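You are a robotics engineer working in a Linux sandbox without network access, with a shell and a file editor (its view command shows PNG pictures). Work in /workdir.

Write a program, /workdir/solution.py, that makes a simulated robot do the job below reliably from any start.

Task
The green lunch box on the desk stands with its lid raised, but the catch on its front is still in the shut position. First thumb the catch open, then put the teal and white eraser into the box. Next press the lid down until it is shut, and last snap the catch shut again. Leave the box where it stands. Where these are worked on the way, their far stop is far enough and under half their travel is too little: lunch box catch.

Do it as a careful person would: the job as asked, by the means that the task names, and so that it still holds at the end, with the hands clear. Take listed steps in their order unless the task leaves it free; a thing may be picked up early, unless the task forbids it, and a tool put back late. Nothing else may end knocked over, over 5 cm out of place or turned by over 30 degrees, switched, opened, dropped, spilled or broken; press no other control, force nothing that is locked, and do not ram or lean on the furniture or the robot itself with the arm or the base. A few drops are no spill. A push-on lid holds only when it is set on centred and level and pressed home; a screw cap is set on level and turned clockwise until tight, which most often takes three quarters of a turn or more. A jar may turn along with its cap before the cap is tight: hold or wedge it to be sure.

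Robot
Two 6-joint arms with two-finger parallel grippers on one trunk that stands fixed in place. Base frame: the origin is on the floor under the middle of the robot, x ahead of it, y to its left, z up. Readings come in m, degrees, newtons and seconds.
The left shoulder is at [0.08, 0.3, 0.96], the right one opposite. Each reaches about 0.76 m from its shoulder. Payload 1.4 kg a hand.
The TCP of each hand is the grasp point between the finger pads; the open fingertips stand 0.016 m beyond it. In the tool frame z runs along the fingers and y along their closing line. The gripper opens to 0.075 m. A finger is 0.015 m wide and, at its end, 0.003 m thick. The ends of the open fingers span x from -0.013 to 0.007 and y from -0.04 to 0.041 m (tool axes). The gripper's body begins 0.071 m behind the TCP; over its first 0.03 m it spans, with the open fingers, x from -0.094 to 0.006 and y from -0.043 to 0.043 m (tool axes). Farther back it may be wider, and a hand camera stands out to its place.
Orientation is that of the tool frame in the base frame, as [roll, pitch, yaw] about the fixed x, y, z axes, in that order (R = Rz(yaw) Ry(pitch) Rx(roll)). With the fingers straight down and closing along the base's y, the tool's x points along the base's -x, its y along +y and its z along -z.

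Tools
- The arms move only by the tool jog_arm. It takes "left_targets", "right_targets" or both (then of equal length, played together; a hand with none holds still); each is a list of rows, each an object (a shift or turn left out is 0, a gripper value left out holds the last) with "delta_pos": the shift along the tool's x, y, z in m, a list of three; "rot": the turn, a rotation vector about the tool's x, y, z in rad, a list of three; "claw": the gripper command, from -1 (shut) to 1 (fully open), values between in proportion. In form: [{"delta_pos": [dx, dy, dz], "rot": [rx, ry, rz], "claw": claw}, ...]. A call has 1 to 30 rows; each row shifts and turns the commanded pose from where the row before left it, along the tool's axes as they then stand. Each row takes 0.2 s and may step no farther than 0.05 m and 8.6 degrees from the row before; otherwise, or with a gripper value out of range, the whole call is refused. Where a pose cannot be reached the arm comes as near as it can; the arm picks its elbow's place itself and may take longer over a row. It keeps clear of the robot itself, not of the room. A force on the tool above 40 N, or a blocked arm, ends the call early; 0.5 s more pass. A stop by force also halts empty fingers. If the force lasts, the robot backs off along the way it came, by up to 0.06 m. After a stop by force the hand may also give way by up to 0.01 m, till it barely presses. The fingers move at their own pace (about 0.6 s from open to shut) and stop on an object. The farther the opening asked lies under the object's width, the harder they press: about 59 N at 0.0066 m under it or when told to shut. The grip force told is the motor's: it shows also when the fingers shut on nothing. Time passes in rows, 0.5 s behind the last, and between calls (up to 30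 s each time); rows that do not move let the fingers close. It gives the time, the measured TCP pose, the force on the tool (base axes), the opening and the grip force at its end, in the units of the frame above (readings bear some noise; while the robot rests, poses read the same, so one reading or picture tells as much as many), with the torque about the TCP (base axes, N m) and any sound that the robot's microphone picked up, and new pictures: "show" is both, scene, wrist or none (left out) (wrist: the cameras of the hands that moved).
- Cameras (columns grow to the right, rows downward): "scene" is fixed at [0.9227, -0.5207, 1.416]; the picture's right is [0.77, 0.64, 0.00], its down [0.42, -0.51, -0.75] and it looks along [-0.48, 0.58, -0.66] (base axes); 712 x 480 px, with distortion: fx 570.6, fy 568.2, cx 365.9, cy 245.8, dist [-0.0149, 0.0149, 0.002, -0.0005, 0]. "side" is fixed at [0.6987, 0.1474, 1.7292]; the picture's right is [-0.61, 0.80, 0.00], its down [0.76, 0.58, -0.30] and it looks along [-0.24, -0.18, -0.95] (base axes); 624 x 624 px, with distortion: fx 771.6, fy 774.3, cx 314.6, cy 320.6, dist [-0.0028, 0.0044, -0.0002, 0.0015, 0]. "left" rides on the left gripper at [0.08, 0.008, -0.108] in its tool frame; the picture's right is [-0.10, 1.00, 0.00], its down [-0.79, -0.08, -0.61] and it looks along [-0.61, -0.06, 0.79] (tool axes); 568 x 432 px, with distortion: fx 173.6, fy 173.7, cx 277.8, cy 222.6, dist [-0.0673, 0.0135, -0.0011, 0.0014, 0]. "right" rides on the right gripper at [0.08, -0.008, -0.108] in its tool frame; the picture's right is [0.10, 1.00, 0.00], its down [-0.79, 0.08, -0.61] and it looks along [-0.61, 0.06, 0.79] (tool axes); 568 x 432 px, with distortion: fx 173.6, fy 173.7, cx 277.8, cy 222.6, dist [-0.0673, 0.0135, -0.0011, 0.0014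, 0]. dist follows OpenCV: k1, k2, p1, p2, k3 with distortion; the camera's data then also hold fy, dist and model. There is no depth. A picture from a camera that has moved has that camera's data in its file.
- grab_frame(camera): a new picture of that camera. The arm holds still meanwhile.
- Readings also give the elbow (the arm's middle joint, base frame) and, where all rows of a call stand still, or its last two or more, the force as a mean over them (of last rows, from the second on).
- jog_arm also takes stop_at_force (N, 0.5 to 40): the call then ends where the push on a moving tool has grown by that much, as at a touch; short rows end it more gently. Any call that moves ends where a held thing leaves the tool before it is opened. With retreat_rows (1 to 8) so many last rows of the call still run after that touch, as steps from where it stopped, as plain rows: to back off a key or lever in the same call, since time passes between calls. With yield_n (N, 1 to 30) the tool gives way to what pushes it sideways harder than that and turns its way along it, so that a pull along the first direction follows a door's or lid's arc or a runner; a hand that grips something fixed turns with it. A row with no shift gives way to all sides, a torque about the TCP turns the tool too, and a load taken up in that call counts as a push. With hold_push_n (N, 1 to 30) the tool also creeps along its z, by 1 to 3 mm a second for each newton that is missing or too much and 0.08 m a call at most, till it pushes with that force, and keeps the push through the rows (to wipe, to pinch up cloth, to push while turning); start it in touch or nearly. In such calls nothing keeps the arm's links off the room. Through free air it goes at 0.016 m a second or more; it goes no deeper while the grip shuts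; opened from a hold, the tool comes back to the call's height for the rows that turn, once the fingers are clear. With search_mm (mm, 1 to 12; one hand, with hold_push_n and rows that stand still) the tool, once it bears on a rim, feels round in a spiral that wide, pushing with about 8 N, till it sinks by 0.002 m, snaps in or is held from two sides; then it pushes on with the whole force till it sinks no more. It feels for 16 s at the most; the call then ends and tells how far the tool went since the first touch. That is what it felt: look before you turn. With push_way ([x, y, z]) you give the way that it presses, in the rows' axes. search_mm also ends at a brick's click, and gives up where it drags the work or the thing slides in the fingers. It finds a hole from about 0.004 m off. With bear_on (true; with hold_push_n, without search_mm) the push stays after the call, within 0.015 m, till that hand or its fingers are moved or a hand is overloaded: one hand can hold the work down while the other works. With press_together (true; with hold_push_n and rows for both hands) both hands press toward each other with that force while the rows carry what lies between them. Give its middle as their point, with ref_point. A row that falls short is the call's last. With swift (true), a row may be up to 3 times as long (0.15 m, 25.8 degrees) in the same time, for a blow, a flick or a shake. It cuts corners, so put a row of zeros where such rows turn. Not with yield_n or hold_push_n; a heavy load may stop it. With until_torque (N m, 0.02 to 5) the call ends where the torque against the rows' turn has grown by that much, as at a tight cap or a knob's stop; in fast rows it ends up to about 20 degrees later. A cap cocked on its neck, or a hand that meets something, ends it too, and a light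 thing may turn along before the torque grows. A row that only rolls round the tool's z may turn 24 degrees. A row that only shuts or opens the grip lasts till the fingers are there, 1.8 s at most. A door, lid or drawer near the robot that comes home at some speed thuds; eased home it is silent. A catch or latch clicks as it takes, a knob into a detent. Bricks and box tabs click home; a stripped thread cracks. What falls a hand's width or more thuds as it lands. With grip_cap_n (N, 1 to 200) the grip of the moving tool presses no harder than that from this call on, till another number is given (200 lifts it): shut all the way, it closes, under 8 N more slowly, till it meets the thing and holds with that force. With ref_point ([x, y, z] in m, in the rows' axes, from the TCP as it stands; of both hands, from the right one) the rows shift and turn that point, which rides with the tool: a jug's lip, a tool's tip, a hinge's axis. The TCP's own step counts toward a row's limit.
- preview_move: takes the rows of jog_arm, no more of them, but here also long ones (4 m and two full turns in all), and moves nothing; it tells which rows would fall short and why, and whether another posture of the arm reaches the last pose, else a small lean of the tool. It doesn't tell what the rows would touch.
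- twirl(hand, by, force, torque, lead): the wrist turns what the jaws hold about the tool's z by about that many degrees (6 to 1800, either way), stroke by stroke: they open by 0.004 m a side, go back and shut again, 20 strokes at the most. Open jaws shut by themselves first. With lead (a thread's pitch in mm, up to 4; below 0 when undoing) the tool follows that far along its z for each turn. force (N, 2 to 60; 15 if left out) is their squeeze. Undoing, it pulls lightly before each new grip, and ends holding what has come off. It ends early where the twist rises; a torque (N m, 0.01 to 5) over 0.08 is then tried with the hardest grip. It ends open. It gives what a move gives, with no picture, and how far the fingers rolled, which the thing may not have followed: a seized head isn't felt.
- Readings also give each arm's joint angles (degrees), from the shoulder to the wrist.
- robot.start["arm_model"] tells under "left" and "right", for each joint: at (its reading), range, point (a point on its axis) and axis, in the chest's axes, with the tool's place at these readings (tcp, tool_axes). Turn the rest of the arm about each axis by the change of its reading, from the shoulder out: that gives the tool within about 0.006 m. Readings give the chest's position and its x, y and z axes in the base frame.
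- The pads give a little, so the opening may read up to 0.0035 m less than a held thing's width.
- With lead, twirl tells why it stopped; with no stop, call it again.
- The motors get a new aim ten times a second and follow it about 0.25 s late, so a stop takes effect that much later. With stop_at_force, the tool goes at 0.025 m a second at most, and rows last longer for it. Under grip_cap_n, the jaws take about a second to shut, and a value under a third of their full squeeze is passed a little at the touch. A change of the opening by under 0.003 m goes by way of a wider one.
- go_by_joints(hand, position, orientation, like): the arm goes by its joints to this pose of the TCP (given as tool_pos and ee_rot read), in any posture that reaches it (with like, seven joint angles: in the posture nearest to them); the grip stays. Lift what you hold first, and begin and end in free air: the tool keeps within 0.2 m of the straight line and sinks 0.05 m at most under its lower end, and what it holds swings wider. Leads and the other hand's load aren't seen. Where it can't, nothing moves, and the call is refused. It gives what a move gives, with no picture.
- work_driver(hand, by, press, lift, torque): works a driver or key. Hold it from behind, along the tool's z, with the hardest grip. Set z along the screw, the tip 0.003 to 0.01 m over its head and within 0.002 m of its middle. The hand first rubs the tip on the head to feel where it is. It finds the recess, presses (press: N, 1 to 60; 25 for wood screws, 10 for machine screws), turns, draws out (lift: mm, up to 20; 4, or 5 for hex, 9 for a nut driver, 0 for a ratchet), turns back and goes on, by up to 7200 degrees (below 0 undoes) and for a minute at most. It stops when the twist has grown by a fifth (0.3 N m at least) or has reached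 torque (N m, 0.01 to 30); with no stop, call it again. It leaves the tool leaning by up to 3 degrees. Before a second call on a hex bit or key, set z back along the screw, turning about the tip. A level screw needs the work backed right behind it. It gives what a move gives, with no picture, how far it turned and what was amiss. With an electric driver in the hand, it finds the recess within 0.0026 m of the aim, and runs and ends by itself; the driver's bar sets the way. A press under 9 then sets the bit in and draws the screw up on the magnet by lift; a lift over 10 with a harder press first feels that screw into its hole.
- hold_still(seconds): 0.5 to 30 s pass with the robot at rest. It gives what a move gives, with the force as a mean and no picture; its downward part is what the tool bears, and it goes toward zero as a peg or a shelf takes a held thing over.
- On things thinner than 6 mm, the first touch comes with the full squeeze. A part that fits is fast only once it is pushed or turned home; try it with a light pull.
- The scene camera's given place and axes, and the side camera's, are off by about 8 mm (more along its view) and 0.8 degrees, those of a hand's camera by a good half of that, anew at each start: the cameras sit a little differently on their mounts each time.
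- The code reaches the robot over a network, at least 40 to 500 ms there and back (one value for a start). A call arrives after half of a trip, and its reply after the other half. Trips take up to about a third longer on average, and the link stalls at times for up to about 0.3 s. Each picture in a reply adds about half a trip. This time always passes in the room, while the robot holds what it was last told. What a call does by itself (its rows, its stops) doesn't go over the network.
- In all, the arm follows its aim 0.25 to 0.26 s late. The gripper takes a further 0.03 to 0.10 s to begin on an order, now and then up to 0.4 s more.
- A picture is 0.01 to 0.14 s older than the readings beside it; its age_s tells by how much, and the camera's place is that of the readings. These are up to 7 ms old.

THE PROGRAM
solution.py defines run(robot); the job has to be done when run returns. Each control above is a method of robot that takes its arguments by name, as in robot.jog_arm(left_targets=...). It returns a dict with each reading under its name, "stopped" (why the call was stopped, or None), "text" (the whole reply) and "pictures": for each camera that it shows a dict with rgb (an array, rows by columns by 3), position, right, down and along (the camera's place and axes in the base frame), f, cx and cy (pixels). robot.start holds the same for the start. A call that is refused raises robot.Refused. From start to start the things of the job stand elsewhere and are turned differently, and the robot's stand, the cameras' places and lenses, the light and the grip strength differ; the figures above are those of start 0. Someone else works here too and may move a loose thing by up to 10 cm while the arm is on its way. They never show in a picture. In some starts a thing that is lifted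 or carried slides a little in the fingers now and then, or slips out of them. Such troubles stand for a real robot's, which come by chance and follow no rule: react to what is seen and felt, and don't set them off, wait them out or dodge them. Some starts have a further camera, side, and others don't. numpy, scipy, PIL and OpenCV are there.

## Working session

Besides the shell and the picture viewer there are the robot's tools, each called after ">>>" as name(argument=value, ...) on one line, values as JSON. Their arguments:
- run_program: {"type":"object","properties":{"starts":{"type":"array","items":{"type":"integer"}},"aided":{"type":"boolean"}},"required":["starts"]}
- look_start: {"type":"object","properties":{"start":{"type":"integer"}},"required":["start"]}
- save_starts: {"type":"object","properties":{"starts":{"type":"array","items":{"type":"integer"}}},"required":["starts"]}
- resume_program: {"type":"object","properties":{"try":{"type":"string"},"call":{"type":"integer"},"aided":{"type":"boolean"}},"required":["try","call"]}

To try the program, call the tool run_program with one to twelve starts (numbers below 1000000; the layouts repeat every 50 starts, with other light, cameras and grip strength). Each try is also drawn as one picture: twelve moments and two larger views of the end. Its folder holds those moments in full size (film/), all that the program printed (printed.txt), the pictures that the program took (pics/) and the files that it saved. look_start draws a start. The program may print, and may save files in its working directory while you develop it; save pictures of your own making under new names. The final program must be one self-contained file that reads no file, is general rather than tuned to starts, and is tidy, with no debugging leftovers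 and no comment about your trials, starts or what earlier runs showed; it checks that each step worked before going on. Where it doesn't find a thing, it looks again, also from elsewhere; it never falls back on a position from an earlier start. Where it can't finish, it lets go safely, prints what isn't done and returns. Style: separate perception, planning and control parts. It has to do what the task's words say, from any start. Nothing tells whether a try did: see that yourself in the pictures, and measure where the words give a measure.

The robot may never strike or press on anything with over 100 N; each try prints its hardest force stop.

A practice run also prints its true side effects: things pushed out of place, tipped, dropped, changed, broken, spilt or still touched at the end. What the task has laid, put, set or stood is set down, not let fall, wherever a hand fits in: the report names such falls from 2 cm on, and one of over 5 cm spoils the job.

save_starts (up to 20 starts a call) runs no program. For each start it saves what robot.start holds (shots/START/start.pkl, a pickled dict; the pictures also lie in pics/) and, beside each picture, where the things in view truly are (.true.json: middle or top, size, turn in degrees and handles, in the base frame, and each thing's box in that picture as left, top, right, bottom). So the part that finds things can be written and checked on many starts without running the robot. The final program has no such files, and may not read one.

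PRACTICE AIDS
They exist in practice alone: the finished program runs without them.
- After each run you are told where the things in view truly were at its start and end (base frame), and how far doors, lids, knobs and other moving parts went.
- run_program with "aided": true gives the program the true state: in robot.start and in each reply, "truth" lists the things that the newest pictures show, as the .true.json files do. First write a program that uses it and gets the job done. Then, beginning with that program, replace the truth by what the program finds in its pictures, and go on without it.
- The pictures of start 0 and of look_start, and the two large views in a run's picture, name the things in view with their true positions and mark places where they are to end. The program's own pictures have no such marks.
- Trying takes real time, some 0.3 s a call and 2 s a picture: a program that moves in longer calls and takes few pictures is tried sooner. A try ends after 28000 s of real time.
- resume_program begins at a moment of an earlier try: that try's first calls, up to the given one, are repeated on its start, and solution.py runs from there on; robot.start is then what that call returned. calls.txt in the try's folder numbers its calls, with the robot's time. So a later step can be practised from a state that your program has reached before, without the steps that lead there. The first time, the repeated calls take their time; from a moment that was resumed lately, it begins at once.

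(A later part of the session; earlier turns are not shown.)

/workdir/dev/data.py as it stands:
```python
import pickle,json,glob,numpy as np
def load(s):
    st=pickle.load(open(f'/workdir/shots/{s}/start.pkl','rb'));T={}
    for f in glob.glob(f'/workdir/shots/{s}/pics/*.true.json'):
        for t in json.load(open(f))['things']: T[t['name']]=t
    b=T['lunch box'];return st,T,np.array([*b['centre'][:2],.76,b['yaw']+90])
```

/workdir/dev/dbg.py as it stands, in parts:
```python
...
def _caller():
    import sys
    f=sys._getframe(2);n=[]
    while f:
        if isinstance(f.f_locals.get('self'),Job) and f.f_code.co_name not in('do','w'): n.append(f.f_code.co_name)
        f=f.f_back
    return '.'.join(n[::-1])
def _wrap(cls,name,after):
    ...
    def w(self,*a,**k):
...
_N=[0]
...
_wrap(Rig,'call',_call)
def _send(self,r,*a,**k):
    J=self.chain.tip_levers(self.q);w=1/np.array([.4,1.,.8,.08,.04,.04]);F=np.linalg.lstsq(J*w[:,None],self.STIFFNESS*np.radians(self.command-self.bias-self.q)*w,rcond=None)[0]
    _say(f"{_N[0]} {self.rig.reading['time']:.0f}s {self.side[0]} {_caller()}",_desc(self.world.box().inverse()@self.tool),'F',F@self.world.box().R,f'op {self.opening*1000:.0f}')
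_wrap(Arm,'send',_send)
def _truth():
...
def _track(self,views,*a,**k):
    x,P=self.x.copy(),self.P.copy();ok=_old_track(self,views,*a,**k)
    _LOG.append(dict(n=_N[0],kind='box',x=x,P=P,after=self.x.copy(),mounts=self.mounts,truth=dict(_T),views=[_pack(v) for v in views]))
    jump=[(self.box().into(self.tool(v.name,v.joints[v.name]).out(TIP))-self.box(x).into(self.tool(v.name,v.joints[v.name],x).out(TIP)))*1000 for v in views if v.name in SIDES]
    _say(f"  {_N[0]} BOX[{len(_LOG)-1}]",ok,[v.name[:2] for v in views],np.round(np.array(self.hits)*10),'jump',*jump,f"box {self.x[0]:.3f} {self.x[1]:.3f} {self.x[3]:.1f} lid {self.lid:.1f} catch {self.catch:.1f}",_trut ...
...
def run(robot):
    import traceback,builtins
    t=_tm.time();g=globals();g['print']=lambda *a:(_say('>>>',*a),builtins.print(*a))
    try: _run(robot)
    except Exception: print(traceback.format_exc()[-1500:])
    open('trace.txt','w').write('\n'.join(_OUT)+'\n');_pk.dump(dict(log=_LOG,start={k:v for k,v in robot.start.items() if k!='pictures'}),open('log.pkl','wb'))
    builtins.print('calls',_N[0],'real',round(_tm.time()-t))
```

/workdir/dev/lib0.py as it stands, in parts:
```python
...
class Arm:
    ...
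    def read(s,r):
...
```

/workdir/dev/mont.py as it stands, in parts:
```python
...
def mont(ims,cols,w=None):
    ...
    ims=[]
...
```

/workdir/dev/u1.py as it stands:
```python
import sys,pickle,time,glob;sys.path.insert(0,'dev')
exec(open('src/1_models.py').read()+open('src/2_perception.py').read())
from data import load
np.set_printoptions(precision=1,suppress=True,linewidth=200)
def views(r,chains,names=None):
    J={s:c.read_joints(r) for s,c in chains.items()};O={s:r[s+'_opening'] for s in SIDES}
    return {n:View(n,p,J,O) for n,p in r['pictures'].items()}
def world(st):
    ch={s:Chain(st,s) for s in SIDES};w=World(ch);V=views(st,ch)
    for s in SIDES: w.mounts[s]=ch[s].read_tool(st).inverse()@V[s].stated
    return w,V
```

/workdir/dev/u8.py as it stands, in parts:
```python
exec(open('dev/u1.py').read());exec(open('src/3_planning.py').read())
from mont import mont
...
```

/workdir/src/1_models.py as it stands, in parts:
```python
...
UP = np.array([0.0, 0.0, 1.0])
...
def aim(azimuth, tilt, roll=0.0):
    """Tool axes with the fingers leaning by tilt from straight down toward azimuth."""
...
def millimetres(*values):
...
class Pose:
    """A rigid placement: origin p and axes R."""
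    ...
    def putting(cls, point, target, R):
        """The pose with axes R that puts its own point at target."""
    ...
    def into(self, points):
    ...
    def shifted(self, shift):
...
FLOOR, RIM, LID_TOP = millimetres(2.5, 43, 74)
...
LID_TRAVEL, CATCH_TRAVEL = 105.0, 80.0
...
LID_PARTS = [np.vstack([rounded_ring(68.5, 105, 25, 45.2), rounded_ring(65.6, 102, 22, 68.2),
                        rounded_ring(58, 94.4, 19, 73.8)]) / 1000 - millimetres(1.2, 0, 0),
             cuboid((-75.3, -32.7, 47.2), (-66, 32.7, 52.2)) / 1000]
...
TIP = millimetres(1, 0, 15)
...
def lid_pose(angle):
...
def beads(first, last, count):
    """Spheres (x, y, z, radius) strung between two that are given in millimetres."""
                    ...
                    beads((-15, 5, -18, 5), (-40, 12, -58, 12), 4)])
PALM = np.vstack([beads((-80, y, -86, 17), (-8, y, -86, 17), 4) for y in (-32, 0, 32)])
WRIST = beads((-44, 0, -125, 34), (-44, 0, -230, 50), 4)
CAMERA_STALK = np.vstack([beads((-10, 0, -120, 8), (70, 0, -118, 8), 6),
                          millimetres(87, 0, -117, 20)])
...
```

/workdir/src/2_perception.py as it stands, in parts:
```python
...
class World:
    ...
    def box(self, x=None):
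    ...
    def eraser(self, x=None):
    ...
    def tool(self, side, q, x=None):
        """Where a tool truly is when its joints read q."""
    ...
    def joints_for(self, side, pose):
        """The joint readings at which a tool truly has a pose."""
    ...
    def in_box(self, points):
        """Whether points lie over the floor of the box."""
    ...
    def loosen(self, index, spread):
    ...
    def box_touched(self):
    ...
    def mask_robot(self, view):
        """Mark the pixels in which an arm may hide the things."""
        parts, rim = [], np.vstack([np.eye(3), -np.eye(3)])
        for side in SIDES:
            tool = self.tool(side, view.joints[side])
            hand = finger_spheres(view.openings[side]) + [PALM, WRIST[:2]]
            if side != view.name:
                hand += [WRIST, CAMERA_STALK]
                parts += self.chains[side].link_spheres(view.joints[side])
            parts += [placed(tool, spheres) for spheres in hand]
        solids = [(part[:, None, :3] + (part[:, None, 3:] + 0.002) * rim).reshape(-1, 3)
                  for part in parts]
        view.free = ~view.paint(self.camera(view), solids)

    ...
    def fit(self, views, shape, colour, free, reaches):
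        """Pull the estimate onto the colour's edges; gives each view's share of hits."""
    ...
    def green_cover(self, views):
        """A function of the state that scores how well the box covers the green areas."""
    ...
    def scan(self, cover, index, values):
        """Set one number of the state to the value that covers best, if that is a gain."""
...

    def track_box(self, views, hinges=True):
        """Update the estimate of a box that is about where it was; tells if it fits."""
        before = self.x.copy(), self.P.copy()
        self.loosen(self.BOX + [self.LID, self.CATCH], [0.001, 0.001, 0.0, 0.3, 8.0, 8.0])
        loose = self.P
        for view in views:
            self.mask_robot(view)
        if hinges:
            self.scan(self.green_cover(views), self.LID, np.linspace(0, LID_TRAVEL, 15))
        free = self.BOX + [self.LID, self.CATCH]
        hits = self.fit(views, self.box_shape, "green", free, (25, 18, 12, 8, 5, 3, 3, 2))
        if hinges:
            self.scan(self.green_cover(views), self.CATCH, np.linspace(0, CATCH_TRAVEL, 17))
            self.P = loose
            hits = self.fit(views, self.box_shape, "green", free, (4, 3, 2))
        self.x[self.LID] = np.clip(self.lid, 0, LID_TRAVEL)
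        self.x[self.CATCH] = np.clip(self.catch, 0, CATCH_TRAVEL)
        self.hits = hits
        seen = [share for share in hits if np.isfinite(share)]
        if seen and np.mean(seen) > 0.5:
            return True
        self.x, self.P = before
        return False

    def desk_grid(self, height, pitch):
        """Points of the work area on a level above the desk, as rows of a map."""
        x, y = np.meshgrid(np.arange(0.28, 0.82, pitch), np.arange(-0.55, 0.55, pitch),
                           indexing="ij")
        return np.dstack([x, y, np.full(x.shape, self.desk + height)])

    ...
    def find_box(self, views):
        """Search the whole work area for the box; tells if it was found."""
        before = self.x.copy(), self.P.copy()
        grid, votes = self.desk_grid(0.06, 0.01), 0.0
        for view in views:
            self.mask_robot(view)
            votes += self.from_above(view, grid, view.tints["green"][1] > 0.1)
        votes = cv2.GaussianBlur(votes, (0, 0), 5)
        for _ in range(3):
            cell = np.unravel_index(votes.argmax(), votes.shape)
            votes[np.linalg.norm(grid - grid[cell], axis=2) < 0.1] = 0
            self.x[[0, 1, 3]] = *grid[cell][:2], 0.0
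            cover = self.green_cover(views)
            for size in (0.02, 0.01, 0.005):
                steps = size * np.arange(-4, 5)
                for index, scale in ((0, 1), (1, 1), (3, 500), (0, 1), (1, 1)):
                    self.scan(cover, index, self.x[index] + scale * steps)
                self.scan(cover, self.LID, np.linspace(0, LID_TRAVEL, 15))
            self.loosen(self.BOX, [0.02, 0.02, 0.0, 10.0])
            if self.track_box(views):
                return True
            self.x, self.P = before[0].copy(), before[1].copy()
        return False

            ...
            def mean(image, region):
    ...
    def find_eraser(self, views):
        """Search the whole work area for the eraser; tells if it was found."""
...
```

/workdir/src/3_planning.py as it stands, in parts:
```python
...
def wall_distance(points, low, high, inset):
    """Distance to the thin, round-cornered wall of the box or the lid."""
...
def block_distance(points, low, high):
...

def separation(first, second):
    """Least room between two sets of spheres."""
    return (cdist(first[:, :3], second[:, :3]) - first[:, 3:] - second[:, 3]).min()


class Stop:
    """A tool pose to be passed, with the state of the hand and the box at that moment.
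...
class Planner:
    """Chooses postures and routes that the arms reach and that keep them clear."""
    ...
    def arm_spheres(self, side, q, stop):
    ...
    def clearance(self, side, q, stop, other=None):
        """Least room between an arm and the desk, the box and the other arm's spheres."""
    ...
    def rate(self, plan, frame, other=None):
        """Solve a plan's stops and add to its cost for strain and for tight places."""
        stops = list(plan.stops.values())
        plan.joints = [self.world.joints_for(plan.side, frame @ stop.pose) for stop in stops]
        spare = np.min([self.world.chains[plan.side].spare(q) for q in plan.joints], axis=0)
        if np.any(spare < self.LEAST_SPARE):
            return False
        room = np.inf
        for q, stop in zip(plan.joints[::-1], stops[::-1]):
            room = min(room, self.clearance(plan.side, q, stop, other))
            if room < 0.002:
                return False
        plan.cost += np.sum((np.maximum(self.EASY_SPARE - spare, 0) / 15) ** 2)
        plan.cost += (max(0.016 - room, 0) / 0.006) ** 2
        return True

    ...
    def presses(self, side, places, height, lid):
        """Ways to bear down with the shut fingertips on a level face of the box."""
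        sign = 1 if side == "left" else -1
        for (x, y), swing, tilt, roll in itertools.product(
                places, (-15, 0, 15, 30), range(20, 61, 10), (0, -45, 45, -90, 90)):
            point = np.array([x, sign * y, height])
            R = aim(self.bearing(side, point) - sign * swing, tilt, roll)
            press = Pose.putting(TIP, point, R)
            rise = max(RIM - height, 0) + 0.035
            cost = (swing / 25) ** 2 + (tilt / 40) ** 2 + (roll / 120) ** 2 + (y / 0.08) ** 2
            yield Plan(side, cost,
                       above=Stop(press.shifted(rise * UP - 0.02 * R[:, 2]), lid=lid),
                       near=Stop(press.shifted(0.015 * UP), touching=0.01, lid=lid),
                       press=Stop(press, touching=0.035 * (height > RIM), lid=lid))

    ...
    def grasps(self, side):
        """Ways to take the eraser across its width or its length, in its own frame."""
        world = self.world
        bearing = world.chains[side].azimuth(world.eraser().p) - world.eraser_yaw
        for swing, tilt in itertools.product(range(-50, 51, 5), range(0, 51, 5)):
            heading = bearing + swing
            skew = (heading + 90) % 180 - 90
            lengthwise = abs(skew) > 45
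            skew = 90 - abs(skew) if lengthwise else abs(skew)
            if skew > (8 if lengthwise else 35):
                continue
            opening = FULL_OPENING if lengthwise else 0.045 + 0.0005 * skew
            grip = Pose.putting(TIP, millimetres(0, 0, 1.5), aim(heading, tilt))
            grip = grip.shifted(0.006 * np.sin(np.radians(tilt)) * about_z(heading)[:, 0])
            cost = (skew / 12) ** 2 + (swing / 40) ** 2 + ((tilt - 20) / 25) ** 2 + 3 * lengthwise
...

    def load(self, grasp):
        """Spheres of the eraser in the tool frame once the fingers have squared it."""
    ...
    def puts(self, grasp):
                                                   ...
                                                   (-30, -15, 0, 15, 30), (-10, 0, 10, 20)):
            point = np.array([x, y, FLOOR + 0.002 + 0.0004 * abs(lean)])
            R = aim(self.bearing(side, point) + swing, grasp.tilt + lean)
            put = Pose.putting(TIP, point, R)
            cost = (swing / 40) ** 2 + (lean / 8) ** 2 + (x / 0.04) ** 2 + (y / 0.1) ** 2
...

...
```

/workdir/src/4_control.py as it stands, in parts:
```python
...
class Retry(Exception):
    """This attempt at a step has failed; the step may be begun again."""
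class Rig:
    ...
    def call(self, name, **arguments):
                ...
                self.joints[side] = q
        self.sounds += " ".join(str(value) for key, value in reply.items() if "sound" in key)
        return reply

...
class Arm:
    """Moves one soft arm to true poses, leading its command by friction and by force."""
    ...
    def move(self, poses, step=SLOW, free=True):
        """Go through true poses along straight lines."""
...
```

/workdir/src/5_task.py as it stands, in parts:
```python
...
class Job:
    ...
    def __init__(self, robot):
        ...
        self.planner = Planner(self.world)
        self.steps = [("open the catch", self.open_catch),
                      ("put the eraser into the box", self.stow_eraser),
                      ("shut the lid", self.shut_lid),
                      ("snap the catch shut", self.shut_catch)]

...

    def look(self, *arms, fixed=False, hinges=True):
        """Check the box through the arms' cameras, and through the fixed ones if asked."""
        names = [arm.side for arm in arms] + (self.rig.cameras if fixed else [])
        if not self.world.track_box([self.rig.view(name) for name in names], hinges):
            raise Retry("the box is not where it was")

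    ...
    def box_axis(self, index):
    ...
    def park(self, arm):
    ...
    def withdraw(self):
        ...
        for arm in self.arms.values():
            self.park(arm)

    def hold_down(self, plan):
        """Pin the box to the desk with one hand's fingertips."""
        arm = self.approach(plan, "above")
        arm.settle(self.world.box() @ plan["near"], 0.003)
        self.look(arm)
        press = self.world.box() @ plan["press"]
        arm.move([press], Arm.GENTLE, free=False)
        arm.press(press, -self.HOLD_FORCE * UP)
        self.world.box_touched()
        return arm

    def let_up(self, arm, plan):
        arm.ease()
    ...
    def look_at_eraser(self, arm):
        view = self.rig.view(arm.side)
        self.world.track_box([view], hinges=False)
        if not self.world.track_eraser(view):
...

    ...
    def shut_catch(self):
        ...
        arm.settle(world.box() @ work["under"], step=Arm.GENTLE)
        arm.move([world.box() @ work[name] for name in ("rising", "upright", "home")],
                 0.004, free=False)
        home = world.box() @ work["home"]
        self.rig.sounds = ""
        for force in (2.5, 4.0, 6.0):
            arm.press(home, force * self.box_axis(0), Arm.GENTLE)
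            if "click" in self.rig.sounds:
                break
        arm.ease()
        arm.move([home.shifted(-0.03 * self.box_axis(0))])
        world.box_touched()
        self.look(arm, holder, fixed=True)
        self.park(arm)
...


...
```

```bash
cd /workdir; wc -l src/*.py; cut -c1-215 runs/009_start8/trace.txt | sed 's/open_catch/oc/;s/stow_eraser/se/;s/shut_lid/sl/;s/shut_catch/sc/'
```

```text
  262 src/1_models.py
  475 src/2_perception.py
  341 src/3_planning.py
  152 src/4_control.py
  254 src/5_task.py
 1484 total
  8 BOX[0] True ['sc', 'si', 'le', 'ri'] [9. 8. 7. 7.] jump [-12.5 -10.5  -3.9] [  6.5 -14.4  -2.1] box 0.513 -0.150 -0.7 lid 75.0 catch 0.3  | true [0.515, -0.15] 0.0 tilt 0 lid 75.0 catch 0.0
PAIR left 3.7 (0,45,3 a-41 t40 r-45) right 1.0 (-93,0,30 a0 t40 r0)
9 26s l oc.hold_down.approach.travel (-24,55,105 a-41 t40 r-45) F [ 0.2 -0.6 -0.7] op 0
  12 BOX[1] True ['le', 'sc', 'si'] [8. 9. 8.] jump [-13.7  -2.1   0.1] box 0.517 -0.150 -0.9 lid 74.9 catch 0.0  | true [0.515, -0.15] 0.0 tilt 0 lid 75.0 catch 0.0
13 29s l oc.hold_down.approach (-10,53,93 a-41 t40 r-45) F [-0.3  0.3  0.4] op 0
14 32s l oc.hold_down (1,45,19 a-41 t40 r-45) F [ 0.9 -1.1 -1. ] op 0
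  15 BOX[2] True ['le'] [8.] jump [-3.8 -0.  -0.2] box 0.520 -0.150 -1.5 lid 104.4 catch 12.6  | true [0.516, -0.151] 0.0 tilt 0 lid 105.0 catch 0.0
16 34s l oc.hold_down (1,43,8 a-41 t41 r-45) F [-0.5  0.2  0.5] op 0
17 36s l oc.hold_down (-0,44,5 a-41 t40 r-44) F [-0.6  0.3 -7.4] op 0
18 38s r oc.approach.travel (-73,-1,108 a-0 t39 r0) F [ 1.4 -0.1 -1. ] op 0
  21 BOX[3] True ['ri', 'sc', 'si'] [8. 8. 6.] jump [ 3.1 -7.2  0.1] box 0.517 -0.152 -1.2 lid 104.2 catch 0.0  | true [0.516, -0.151] 0.0 tilt 0 lid 105.0 catch 0.0
22 41s r oc.approach (-56,-1,98 a-0 t40 r-0) F [ 0.4  0.4 -1.2] op 0
23 43s r oc (-52,1,68 a-0 t40 r-0) F [ 2.   0.4 -3.3] op 0
  24 BOX[4] True ['ri'] [8.] jump [-1.3  1.6  0.8] box 0.519 -0.153 -1.4 lid 103.4 catch 48.5  | true [0.516, -0.151] 0.0 tilt 0 lid 105.0 catch 0.0
25 45s r oc (-52,0,57 a0 t40 r-0) F [ 2.   0.3 -3. ] op 0
26 46s r oc (-59,-0,51 a0 t40 r0) F [-1.4 -0.3  2.9] op 0
27 48s r oc (-60,0,50 a0 t39 r-0) F [-2.5 -0.3 -0.1] op 0
28 49s r oc (-61,0,50 a0 t39 r-0) F [-3.1 -0.3 -0.7] op 0
29 50s r oc (-64,0,48 a0 t38 r-1) F [-2.6 -0.1 -2.2] op 0
30 51s r oc (-91,-8,31 a-2 t32 r-4) F [-1.1 -0.2 -1.2] op 0
31 54s r oc (-90,2,32 a1 t41 r1) F [-0.  -0.4 -0.5] op 0
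32 55s r oc (-89,1,32 a1 t41 r1) F [-1.7 -0.5  0.5] op 0
33 58s r oc (-57,0,96 a0 t40 r-0) F [-2.  -0.3  2.6] op 0
  36 BOX[5] True ['ri', 'sc', 'si'] [8. 8. 6.] jump [-0.1  1.7 -1. ] box 0.518 -0.153 -1.2 lid 104.1 catch 76.7  | true [0.516, -0.151] 0.0 tilt 0 lid 105.0 catch 80.0
37 63s r oc.park.travel (-182,-211,156 a4 t10 r-2) F [-0.1  0.4  1.7] op 0
38 65s l oc.let_up (3,42,8 a-41 t42 r-45) F [-0.6  1.1  0.1] op 0
39 68s l oc.let_up (-8,54,86 a-41 t40 r-45) F [-1.5  2.2  3. ] op 0
40 73s l oc.park.travel (-197,509,159 a-1 t11 r2) F [-0.1 -0.  -2.3] op 0
  44 BOX[6] True ['sc', 'si', 'le', 'ri'] [8. 7. 8. 7.] jump [2.7 2.9 3.1] [-1.2  5.   0.9] box 0.519 -0.155 -1.1 lid 104.2 catch 80.0  | true [0.517, -0.152] -1.0 tilt 0 lid 105.0 catch 80.0
  44 ERASER[7] True scene hits 0.50 at 0.547 0.157 40 ([0.541, 0.159, 0.766], 41.0, 0)
45 102s r se.pick.travel (28,315,79 a44 t45 r0) F [ 0.7  0.8 -1.2] op 75
  46 BOX[8] False ['ri'] [nan] jump [0. 0. 0.] box 0.519 -0.155 -1.1 lid 104.2 catch 80.0  | true [0.517, -0.152] -1.0 tilt 0 lid 105.0 catch 80.0
  46 ERASER[9] True right hits 0.86 at 0.548 0.170 40 ([0.541, 0.159, 0.766], 41.0, 0)
47 108s r se.pick (26,328,34 a44 t45 r0) F [ 0.1 -0.3 -0.2] op 75
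  48 BOX[10] False ['ri'] [nan] jump [0. 0. 0.] box 0.519 -0.155 -1.2 lid 104.2 catch 80.0  | true [0.517, -0.152] -1.0 tilt 0 lid 105.0 catch 80.0
  48 ERASER[11] True right hits 0.85 at 0.551 0.168 36 ([0.541, 0.159, 0.766], 41.0, 0)
49 112s r se.pick (27,325,17 a41 t44 r-0) F [ 1.2  1.  -1.3] op 47
50 114s r se.pick (27,325,11 a41 t44 r-0) F [-0.6 -0.6  1.8] op 47
51 114s r se.pick (28,326,15 a41 t45 r0) F [-1.5 -1.5  2.2] op 47
52 115s r se.pick (29,326,20 a41 t45 r-0) F [-0.3 -0.3 -0.1] op 47
53 117s r se.pick (29,329,11 a41 t45 r0) F [ 2.9  2.8 -4.1] op 47
54 118s r se.pick (31,327,7 a41 t46 r-0) F [ 1.4  1.3 -2.5] op 47
55 120s r se.pick (29,329,7 a41 t45 r0) F [ 1.8  1.5 -2.9] op 47
56 120s r se.pick (31,328,6 a41 t45 r0) F [ 2.2  2.  -3.1] op 47
58 126s r se.pick (23,321,36 a41 t43 r0) F [-4.6 -5.   7.8] op 21
59 130s r se.put.travel (3,-19,66 a1 t45 r-0) F [ 1.6  0.2 -0.7] op 21
  60 BOX[12] True ['ri'] [7.] jump [-0.5 -1.7 -0.1] box 0.519 -0.155 -1.1 lid 104.1 catch 80.0  | true [0.517, -0.152] -1.0 tilt 0 lid 105.0 catch 80.0
61 132s r se.put (1,-20,37 a1 t45 r-0) F [ 3.5  0.8 -4.5] op 21
62 134s r se.put (4,-18,10 a2 t46 r1) F [ 2.7  0.2 -3.9] op 21
63 135s r se.put (4,-19,9 a2 t46 r1) F [ 1.3 -0.1 -2.8] op 21
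64 136s r se.put (5,-19,9 a2 t46 r0) F [ 1.2 -0.1 -2.7] op 21
65 137s r se.put (5,-18,8 a2 t46 r1) F [ 1.2  0.1 -2.8] op 21
67 141s r se.put (-12,-24,46 a0 t42 r-2) F [-2.5  0.3  5.3] op 36
  68 BOX[13] True ['ri'] [8.] jump [ 1.5 -0.8  0.4] box 0.518 -0.154 -0.9 lid 103.8 catch 76.3  | true [0.516, -0.153] 0.0 tilt 0 lid 105.0 catch 80.0
  69 ERASER[14] False right hits 0.43 at 0.552 0.168 37 ([0.506, -0.172, 0.77], 1.0, 0)
  69 ERASER[15] False right hits nan at 0.552 0.168 37 ([0.506, -0.172, 0.77], 1.0, 0)
  69 ERASER[16] False right hits nan at 0.552 0.168 37 ([0.506, -0.172, 0.77], 1.0, 0)
>>> Trying again to put the eraser into the box: the eraser is not in the box.
70 149s r withdraw.park.travel (-185,-210,156 a5 t10 r-1) F [-0.1  0.3  0.2] op 36
  74 BOX[17] True ['sc', 'si', 'le', 'ri'] [9. 7. 8. 8.] jump [14.4  5.8 -1. ] [-3.8  6.   0. ] box 0.518 -0.155 -1.1 lid 104.3 catch 80.0  | true [0.516, -0.153] 0.0 tilt 0 lid 105.0 catch 80.0
  78 BOX[18] True ['sc', 'si', 'le', 'ri'] [9. 7. 8. 8.] jump [ 0.3  0.1 -1. ] [-0.2  0.4 -0.5] box 0.518 -0.155 -1.0 lid 104.3 catch 80.0  | true [0.516, -0.153] 0.0 tilt 0 lid 105.0 catch 80.0
  78 ERASER[19] True scene hits 0.95 at 0.505 -0.177 -2 ([0.506, -0.172, 0.77], 1.0, 0)
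79 175s r se.pick.travel (-10,-18,78 a3 t20 r2) F [ 0.2 -0.6 -0.4] op 75
  80 BOX[20] True ['ri'] [7.] jump [-0.1 -3.1  1.7] box 0.518 -0.155 -1.1 lid 104.3 catch 80.0  | true [0.516, -0.153] 0.0 tilt 0 lid 105.0 catch 80.0
  80 ERASER[21] True right hits 0.69 at 0.512 -0.174 0 ([0.506, -0.172, 0.77], 1.0, 0)
81 181s r se.pick (-3,-20,32 a3 t20 r-1) F [ 0.8  0.6 -2.5] op 75
  82 BOX[22] True ['ri'] [9.] jump [ 0.6 -0.   0.2] box 0.517 -0.155 -0.9 lid 105.0 catch 80.0  | true [0.516, -0.153] 0.0 tilt 0 lid 105.0 catch 80.0
  82 ERASER[23] True right hits 0.71 at 0.512 -0.175 -0 ([0.506, -0.172, 0.77], 1.0, 0)
83 186s r se.pick (-3,-21,18 a4 t20 r0) F [ 0.1  0.1 -1.2] op 46
84 187s r se.pick (-2,-21,19 a2 t20 r-1) F [ 0.3  0.2 -1.1] op 46
85 189s r se.pick (-2,-19,6 a4 t20 r0) F [ 1.5  0.4 -4.5] op 46
86 190s r se.pick (-1,-20,6 a4 t20 r0) F [ 1.4  0.1 -4. ] op 46
87 190s r se.pick (-1,-20,5 a4 t20 r0) F [ 1.3  0.1 -3.9] op 46
88 191s r se.pick (-2,-19,5 a4 t20 r0) F [ 1.3  0.  -3.8] op 46
90 196s r se.pick (-7,-24,42 a2 t19 r-2) F [-2.9 -0.5  9.4] op 21
91 199s r se.put.travel (-0,0,66 a19 t20 r0) F [-0.4 -0.1  1.6] op 21
  92 BOX[24] True ['ri'] [8.] jump [-1.5 -0.6 -1. ] box 0.518 -0.155 -0.9 lid 104.0 catch 80.0  | true [0.516, -0.153] 0.0 tilt 0 lid 105.0 catch 80.0
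93 201s r se.put (1,1,38 a18 t20 r-1) F [ 0.9  0.6 -3.3] op 21
94 202s r se.put (-0,-1,36 a19 t20 r1) F [ 0.7  0.1 -2.3] op 21
95 204s r se.put (3,3,14 a19 t21 r0) F [ 2.2  0.5 -6.2] op 21
96 205s r se.put (5,1,8 a18 t21 r-0) F [ 0.2 -0.1 -2.5] op 21
97 206s r se.put (4,2,8 a19 t21 r-0) F [-0.4 -0.1 -1.1] op 21
98 207s r se.put (5,1,8 a19 t21 r-0) F [-0.2  0.  -2.4] op 21
100 212s r se.put (-14,-5,45 a19 t16 r0) F [-0.8 -0.2  7.9] op 36
  101 BOX[25] True ['ri'] [8.] jump [ 1.2  2.  -0. ] box 0.517 -0.157 -1.2 lid 103.9 catch 80.0  | true [0.515, -0.153] -1.0 tilt 0 lid 105.0 catch 80.0
  102 ERASER[26] True right hits 0.75 at 0.517 -0.155 15 ([0.51, -0.152, 0.77], 18.0, 0)
103 219s r se.put.park.travel (-183,-207,157 a3 t10 r-3) F [ 0.   0.4 -1.4] op 36
  107 BOX[27] True ['le', 'ri', 'sc', 'si'] [8. 7. 8. 7.] jump [ 1.5 -0.5 -0.5] [0.2 1.1 1.5] box 0.517 -0.155 -1.0 lid 104.3 catch 80.0  | true [0.515, -0.153] -1.0 tilt 0 lid 105.0 catch 80.0
108 229s r sl.approach.travel (73,1,216 a1 t40 r-89) F [-0.3 -0.2  1.3] op 50
  111 BOX[28] True ['ri', 'sc', 'si'] [7. 8. 7.] jump [-1.5 -0.7 -3.3] box 0.517 -0.155 -1.1 lid 104.6 catch 80.0  | true [0.515, -0.153] -1.0 tilt 0 lid 105.0 catch 80.0
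112 232s r sl.approach (84,0,202 a-0 t40 r-90) F [ 1.2 -0.1 -0.7] op 50
113 234s r sl (133,-2,148 a-1 t40 r-91) F [ 1.8  0.3 -1.6] op 50
114 235s r sl (135,0,149 a0 t40 r-90) F [ 0.6 -0.1 -0.5] op 50
115 236s r sl (131,1,142 a0 t40 r-90) F [-0.8 -0.3  0.4] op 50
116 238s r sl (133,-0,147 a0 t40 r-89) F [-0.1 -0.3  0.1] op 50
  117 BOX[29] True ['ri'] [6.] jump [0.6 3.8 1.3] box 0.517 -0.156 -1.4 lid 105.0 catch 79.7  | true [0.515, -0.153] -1.0 tilt 0 lid 105.0 catch 80.0
119 246s r sl (12,0,136 a0 t44 r-91) F [-1.5  0.2  2.5] op 50
  122 BOX[30] True ['ri', 'sc', 'si'] [ 8. 10. 10.] jump [ 2.4 -3.5 -1.6] box 0.517 -0.156 -1.2 lid 44.2 catch 80.0  | true [0.514, -0.153] -1.0 tilt 0 lid 43.7 catch 80.0
123 251s r sl (-30,1,91 a0 t49 r-90) F [-1.   0.2  1.7] op 75
  124 BOX[31] True ['ri'] [8.] jump [-0.9 -1.4  1.2] box 0.517 -0.155 -1.9 lid 12.2 catch 80.0  | true [0.514, -0.153] -1.0 tilt 0 lid 11.6 catch 80.0
125 253s r sl (-38,-0,78 a-0 t50 r-90) F [-0.1  0.  -0. ] op 75
126 254s r sl (-37,-2,79 a-0 t50 r-90) F [-0.2  0.2 -0.2] op 75
127 255s r sl (-37,0,79 a0 t50 r-90) F [-0.9  0.2  0.5] op 75
   ! 128 {'heard': 'click'}
128 258s r sl (-59,2,81 a1 t51 r-89) F [-2.2 -0.   1.3] op 75
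129 260s r sl (-91,-0,120 a0 t50 r-90) F [-2.1  0.1  1.4] op 75
  132 BOX[32] True ['ri', 'sc', 'si'] [ 9. 10.  9.] jump [0.7 0.3 0.3] box 0.517 -0.156 -1.7 lid 0.9 catch 76.4  | true [0.514, -0.153] -1.0 tilt 0 lid -0.0 catch 80.0
133 265s r sl.park.travel (-180,-209,156 a3 t10 r-4) F [-0.2  0.8  1.9] op 75
PAIR right 0.6 (-10,-35,74 a15 t20 r-45) left 0.1 (-80,0,50 a0 t55 r90)
134 278s r sc.hold_down.approach.travel (-26,-39,139 a16 t20 r-44) F [-0.2 -0.1  1.8] op 0
  137 BOX[33] True ['ri', 'sc', 'si'] [ 9. 10.  8.] jump [-1.6  0.8 -0. ] box 0.517 -0.156 -1.7 lid 0.6 catch 78.5  | true [0.514, -0.153] -1.0 tilt 0 lid -0.0 catch 80.0
138 281s r sc.hold_down.approach (-16,-36,129 a16 t20 r-45) F [ 1.  -0.3 -1.3] op 0
139 283s r sc.hold_down (-10,-36,89 a15 t20 r-46) F [ 0.8 -0.2 -2.1] op 0
  140 BOX[34] True ['ri'] [8.] jump [-3.   1.3  1.8] box 0.519 -0.156 -2.0 lid 0.9 catch 80.0  | true [0.514, -0.153] -1.0 tilt 0 lid -0.0 catch 80.0
141 285s r sc.hold_down (-12,-34,77 a15 t20 r-46) F [ 1.7  0.2 -4.5] op 0
142 286s r sc.hold_down (-14,-33,76 a16 t20 r-45) F [ 0.8 -0.1 -9.7] op 0
143 294s l sc.approach.travel (-137,-2,41 a-1 t55 r89) F [-0.5  0.4  0.9] op 0
  146 BOX[35] True ['le', 'sc', 'si'] [10.  9.  8.] jump [-0.9  2.1 -1.5] box 0.517 -0.156 -1.7 lid 0.4 catch 79.6  | true [0.515, -0.153] -1.0 tilt 0 lid -0.0 catch 80.0
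147 297s l sc.approach (-127,2,29 a1 t55 r91) F [ 1.2 -0.3 -0.3] op 0
  148 BOX[36] True ['le'] [10.] jump [-2.  -1.5 -0.4] box 0.518 -0.154 -1.4 lid 0.0 catch 80.0  | true [0.515, -0.153] -1.0 tilt 0 lid -0.0 catch 80.0
149 299s l sc (-118,-1,14 a-0 t55 r90) F [ 0.7  0.1 -0.7] op 0
150 301s l sc (-97,3,12 a1 t55 r91) F [ 0.7 -0.2 -0.7] op 0
151 302s l sc (-96,-1,12 a0 t55 r90) F [ 1.  -0.5 -0.1] op 0
152 303s l sc (-96,1,9 a0 t55 r91) F [ 0.3 -0.   0.3] op 0
153 304s l sc (-96,0,9 a-0 t55 r90) F [-0.2  0.4  0.1] op 0
   ! 154 {'heard': 'click'}
154 307s l sc (-81,1,49 a0 t55 r90) F [ 0.7  0.  -0.3] op 0
155 308s l sc (-81,1,50 a0 t55 r90) F [ 2.6 -0.2  0.6] op 0
156 309s l sc (-80,1,50 a0 t55 r90) F [ 3.9 -0.1  0.5] op 0
157 310s l sc (-74,7,50 a1 t55 r90) F [ 3.8 -0.5  1.9] op 0
158 312s l sc (-75,6,50 a0 t54 r90) F [-0.1  0.4  0.2] op 0
159 313s l sc (-108,-2,52 a-1 t55 r89) F [-1.3  0.5  0.8] op 0
  163 BOX[37] True ['le', 'ri', 'sc', 'si'] [10.  8.  9.  7.] jump [-5.9 -4.4  0.2] [-3.7 -0.7  0.8] box 0.524 -0.155 -4.3 lid 0.4 catch 2.4  | true [0.522, -0.152] -4.0 tilt 0 lid -0.0 catch 0.0
164 326s l sc.park.travel (-230,500,156 a2 t10 r3) F [-0.2 -0.5 -0.4] op 0
165 327s r sc.let_up (-11,-33,79 a18 t21 r-46) F [ 0.3  0.1 -1.1] op 0
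166 329s r sc.let_up (-17,-37,123 a15 t20 r-46) F [-1.4  0.1  2.9] op 0
167 332s r sc.park.travel (-178,-217,156 a8 t10 r-1) F [-0.3  0.3 -0.2] op 0
  171 BOX[38] True ['le', 'ri', 'sc', 'si'] [10.  9.  9.  8.] jump [-0.3  3.   1.7] [1.2 0.1 0.5] box 0.524 -0.155 -4.2 lid 0.6 catch 2.2  | true [0.522, -0.153] -4.0 tilt 0 lid -0.0 catch 0.0
>>> Done: the eraser is in the lunch box, and lid and catch are shut.
```

View /workdir/runs/009_start8/film.png

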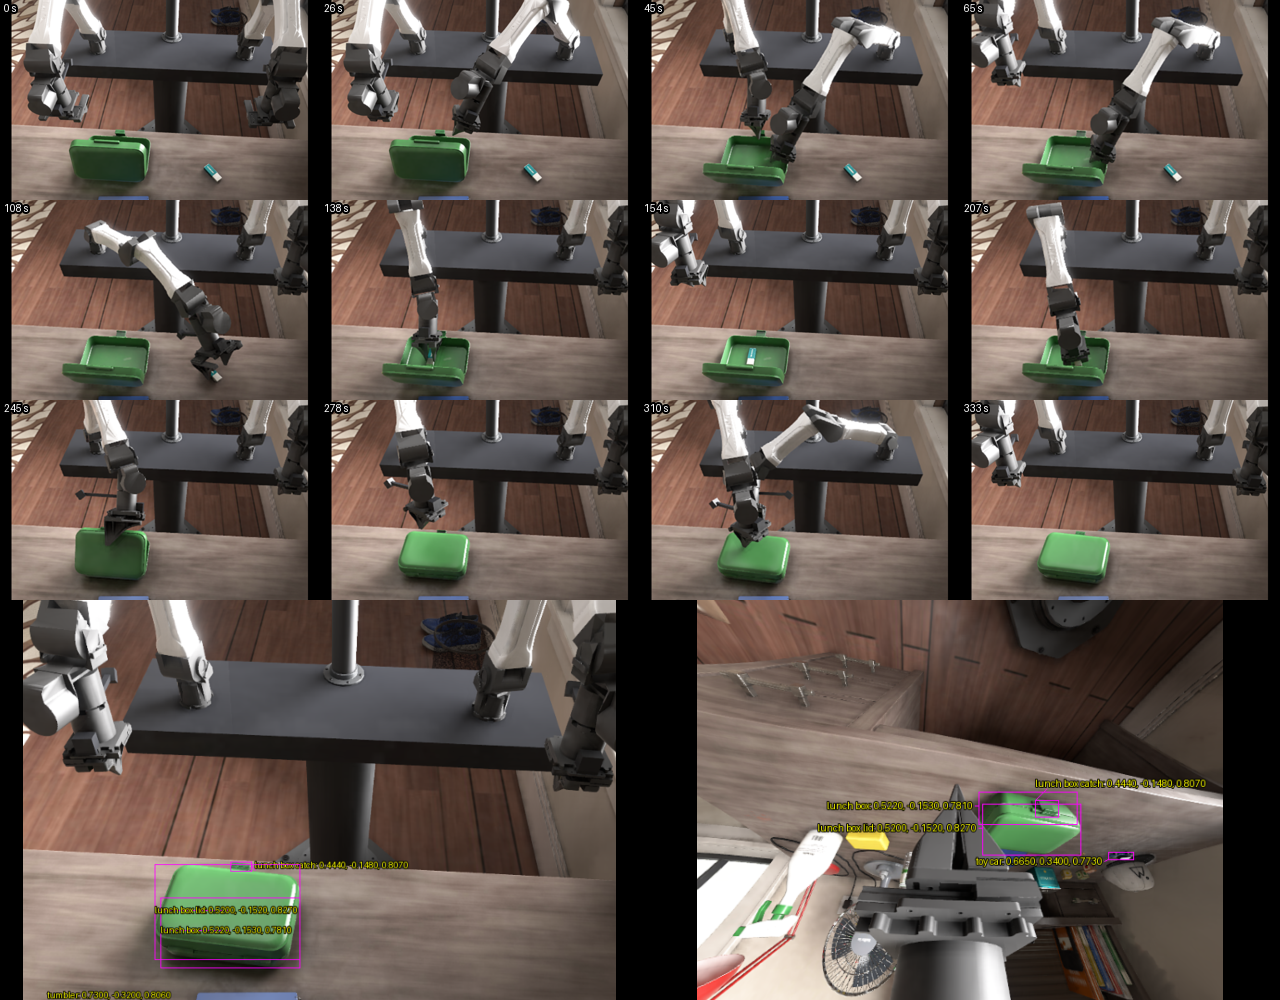

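```bash
cd /workdir; ls runs/009_start8/pics | grep png | sed -n '10,22p' | tr '\n' ' '; ls runs/009_start8/film; sed -n '9,16p' runs/009_start8/calls.txt | cut -c1-150
cat > dev/u9.py <<'E'
exec(open('dev/u1.py').read());exec(open('src/3_planning.py').read())
st,T,x=load(8);w,V=world(st);w.x[:4]=x;P=Planner(w)
R=aim(-41,40,-45)
for t in np.linspace(0,1,6):
    tip=millimetres(-13,53,93)*(1-t)+t*millimetres(-3,45,19);q=w.joints_for('left',w.box()@Pose.putting(TIP,tip,R));S=P.arm_spheres('left',q,Stop())
    L=lid_pose(75).into(w.box().into(S[:,:3]));d=np.minimum(wall_distance(L,.045,LID_TOP,(.0015,.005)),block_distance(L,LID_PARTS[1][0],LID_PARTS[1][-1]))-S[:,3];k=d.argmin()
    print(round(P.clearance('left',q,Stop())*1000,1),round(d[k]*1000,1),k,len(S),w.tool('left',q).into(S[k:k+1,:3])*1000)
E
python3 dev/u9.py
```

```text
003_right.png 004_left.png 004_right.png 006_scene.png 007_side.png 008_left.png 009_right.png 012_left.png 013_scene.png 014_side.png 018_left.png 023_right.png 024_scene.png 00_0s.png
01_26s.png
02_45s.png
03_65s.png
04_108s.png
05_138s.png
06_154s.png
07_207s.png
08_245s.png
09_278s.png
10_310s.png
11_333s.png
9 25.7 s jog_arm
10 25.8 s grab_frame
11 26.0 s grab_frame
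12 26.3 s grab_frame
13 29.1 s jog_arm
14 31.5 s jog_arm
15 31.7 s grab_frame
16 33.7 s jog_arm
12.4 12.4 49 95 [[-72. -12. -60.]]
8.7 8.7 49 95 [[-72. -12. -60.]]
10.0 10.0 58 95 [[-80.   0. -86.]]
5.9 5.9 54 95 [[-80. -32. -86.]]
8.7 8.7 54 95 [[-80. -32. -86.]]
11.4 11.4 58 95 [[-80.   0. -86.]]
```

```bash
cd /workdir; python3 - <<'E'
import cv2,sys;sys.path.insert(0,'dev')
from mont import mont
p='runs/009_start8/pics/'
a=cv2.imread(p+'014_side.png')[190:430,90:370];b=cv2.imread(p+'013_scene.png')[190:430,130:410];c=cv2.imread('runs/004_start1/pics/'+sorted(f for f in __import__('os').listdir('runs/004_start1/pics') if f.endswith('left.png'))[-1])[190:430,140:420]
cv2.imwrite('dev/m1.png',mont([a,b,c],3,520))
E
```

```text
(no output)
```

View /workdir/dev/m1.png

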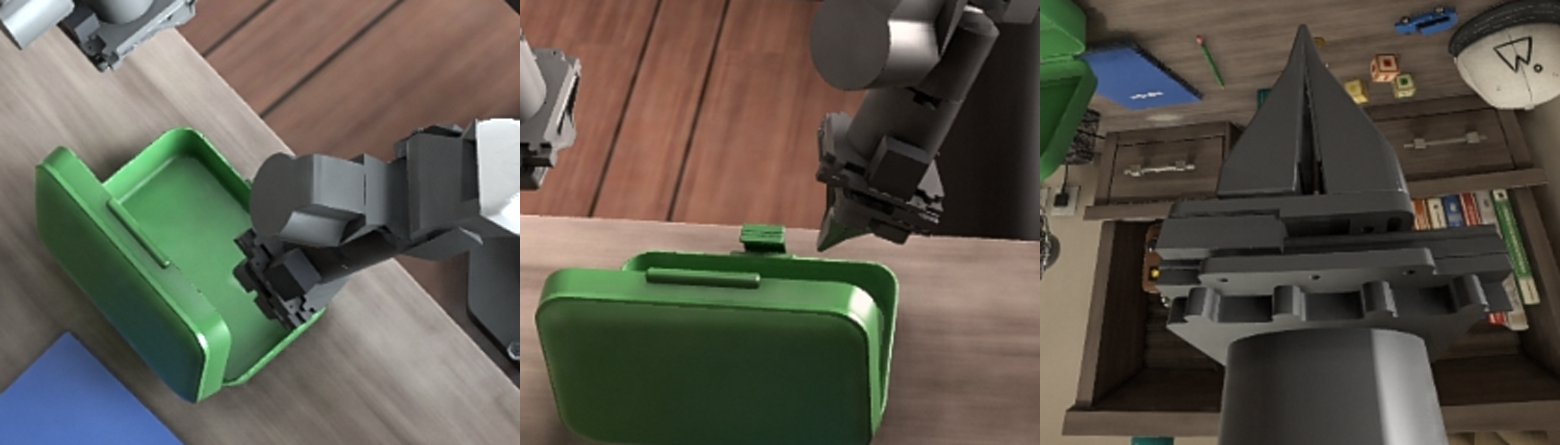

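```bash
cd /workdir; python3 - <<'E'
s=open('src/1_models.py').read()
s=s.replace('''PALM = np.vstack([beads((-80, y, -86, 17), (-8, y, -86, 17), 4) for y in (-32, 0, 32)])
WRIST = beads((-44, 0, -125, 34), (-44, 0, -230, 50), 4)
''','''PALM = np.vstack([beads((x, -41, z, 9), (x, 41, z, 9), 6) for x in (-89, 1) for z in (-73, -97)]
                 + [beads((-68, y, -84, 17), (-20, y, -84, 17), 3) for y in (-33, 33)])
WRIST = np.vstack([millimetres(-84, 0, -115, 22), beads((-44, 0, -125, 34), (-44, 0, -230, 50), 4)])
''')
open('src/1_models.py','w').write(s)
s=open('src/2_perception.py').read()
s=s.replace("[PALM, WRIST[:2]]","[PALM, WRIST[1:3]]")
a=s.index('    def track_box');b=s.index('    def desk_grid')
s=s[:a]+'''    def track_box(self, views, catch=False):
        """Update the estimate of a box that is about where it was; tells if it fits.

        The catch is small and easily hidden, so it is only looked at on request.
        """
        before = self.x.copy(), self.P.copy()
        self.loosen(self.BOX + [self.LID], [0.001, 0.001, 0.0, 0.3, 8.0])
        loose = self.P
        for view in views:
            self.mask_robot(view)
        self.scan(self.green_cover(views), self.LID, np.linspace(0, LID_TRAVEL, 15))
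        free = self.BOX + [self.LID]
        hits = self.fit(views, self.box_shape, "green", free, (25, 18, 12, 8, 5, 3, 3, 2))
        if catch:
            self.scan(self.green_cover(views), self.CATCH, np.linspace(0, CATCH_TRAVEL, 17))
            self.P = loose
            self.loosen(self.CATCH, 10.0)
            hits = self.fit(views, self.box_shape, "green", free + [self.CATCH], (4, 3, 2))
        self.x[self.LID] = np.clip(self.lid, 0, LID_TRAVEL)
        self.x[self.CATCH] = np.clip(self.catch, 0, CATCH_TRAVEL)
        self.P[self.CATCH, :] = self.P[:, self.CATCH] = 0.0
        self.P[self.CATCH, self.CATCH] = 1.0
        self.hits = hits
        seen = [share for share in hits if np.isfinite(share)]
        if seen and np.mean(seen) > 0.5:
            return True
        self.x, self.P = before
        return False

'''+s[b:]
s=s.replace('''            if self.track_box(views):
                return True
            self.x, self.P = before[0]''','''            if self.track_box(views, catch=True):
                return True
            self.x, self.P = before[0]''')
open('src/2_perception.py','w').write(s)
s=open('src/3_planning.py').read()
s=s.replace('''                       near=Stop(press.shifted(0.015 * UP), touching=0.01, lid=lid),
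                       press=Stop(press, touching=0.035 * (height > RIM), lid=lid))''','''                       near=Stop(press.shifted(0.015 * UP), touching=0.01, lid=lid),
                       press=Stop(press, touching=0.035 * (height > RIM), lid=lid))''')
s=s.replace('''            press = Pose.putting(TIP, point, R)
''','''            press = resting(point, R)
''').replace('''def separation(''','''def resting(point, R):
    """The pose with axes R whose fingertips rest on a level face at a point."""
    return Pose.putting(TIP, point + (0.001 + 0.005 * abs(R[2, 0]) + 0.002 * abs(R[2, 1])) * UP, R)


def separation(''')
s=s.replace("Pose.putting(TIP, millimetres(0, 0, 1.5), aim(heading, tilt))","resting(np.zeros(3), aim(heading, tilt))")
s=s.replace('''FLOOR + 0.002 + 0.0004 * abs(lean)])''','''FLOOR + 0.0004 * abs(lean)])''').replace("put = Pose.putting(TIP, point, R)","put = resting(point, R)")
s=s.replace('''        room = np.inf
        for q, stop in zip(plan.joints[::-1], stops[::-1]):
            room = min(room, self.clearance(plan.side, q, stop, other))
            if room < 0.002:
                return False
''','''        checks = list(zip(plan.joints, stops))[::-1]
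        for a, b, first, second in zip(plan.joints, plan.joints[1:], stops, stops[1:]):
            count = 1 + int(np.linalg.norm(second.pose.p - first.pose.p) / 0.022)
            stop = max(first, second, key=lambda stop: stop.touching)
            checks += [(a + (b - a) * k / count, stop) for k in range(1, count)]
        room = np.inf
        for q, stop in checks:
            room = min(room, self.clearance(plan.side, q, stop, other))
            if room < 0.002:
                return False
''')
open('src/3_planning.py','w').write(s)
s=open('src/4_control.py').read()
s=s.replace('''" ".join(str(value) for key, value in reply.items() if "sound" in key)''','''str(reply.get("heard", ""))''')
open('src/4_control.py','w').write(s)
s=open('src/5_task.py').read()
s=s.replace("fixed=False, hinges=True","fixed=False, catch=False").replace("for name in names], hinges)","for name in names], catch)").replace("track_box([view], hinges=False)","track_box([view])")
s=s.replace('''        world.box_touched()
        self.look(arm, fixed=True)
        self.park(arm)
        self.let_up''','''        world.box_touched()
        self.look(arm, fixed=True, catch=True)
        self.park(arm)
        self.let_up''')
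s=s.replace('''        arm.move([world.box() @ work[name] for name in ("rising", "upright", "home")],
                 0.004, free=False)
        home = world.box() @ work["home"]
        self.rig.sounds = ""
        for force in (2.5, 4.0, 6.0):
            arm.press(home, force * self.box_axis(0), Arm.GENTLE)
            if "click" in self.rig.sounds:
                break
''','''        self.rig.sounds = ""
        arm.move([world.box() @ work[name] for name in ("rising", "upright", "home")],
                 0.004, free=False)
        home = world.box() @ work["home"]
        for force in (2.0, 3.5, 5.0):
            if "click" in self.rig.sounds:
                break
            arm.press(home, force * self.box_axis(0), Arm.GENTLE)
''').replace("self.look(arm, holder, fixed=True)","self.look(arm, holder, fixed=True, catch=True)")
s=s.replace('''        self.look(arm)
        view = self.rig.view(arm.side)
        if not world.find_eraser([view]) or not world.in_box(world.eraser().p):
            raise Retry("the eraser is not in the box")
        self.park(arm)
''','''        self.park(arm)
        self.find_eraser()
        if not world.in_box(world.eraser().p):
            raise Retry("the eraser is not in the box")
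''')
open('src/5_task.py','w').write(s)
s=open('dev/dbg.py').read()
s=s.replace("mounts=self.mounts","mounts={k:(m.p,m.R) for k,m in self.mounts.items()}")
s=s.replace("def _send(self,r,*a,**k):\n","_J=[]\ndef _send(self,r,*a,**k):\n    _J.append((_N[0],self.side,_caller(),self.command.copy(),self.q.copy(),self.heading.copy(),self.bias.copy()))\n")
s=s.replace("dict(log=_LOG,","dict(log=_LOG,joints=_J,")
s=s.replace("return '.'.join(n[::-1])","return '.'.join(n[::-1]).replace('open_catch','oc').replace('stow_eraser','se').replace('shut_lid','sl').replace('shut_catch','sc')")
open('dev/dbg.py','w').write(s)
E
sh dev/build.sh dev/dbg.py
```

```text
(no output)
```

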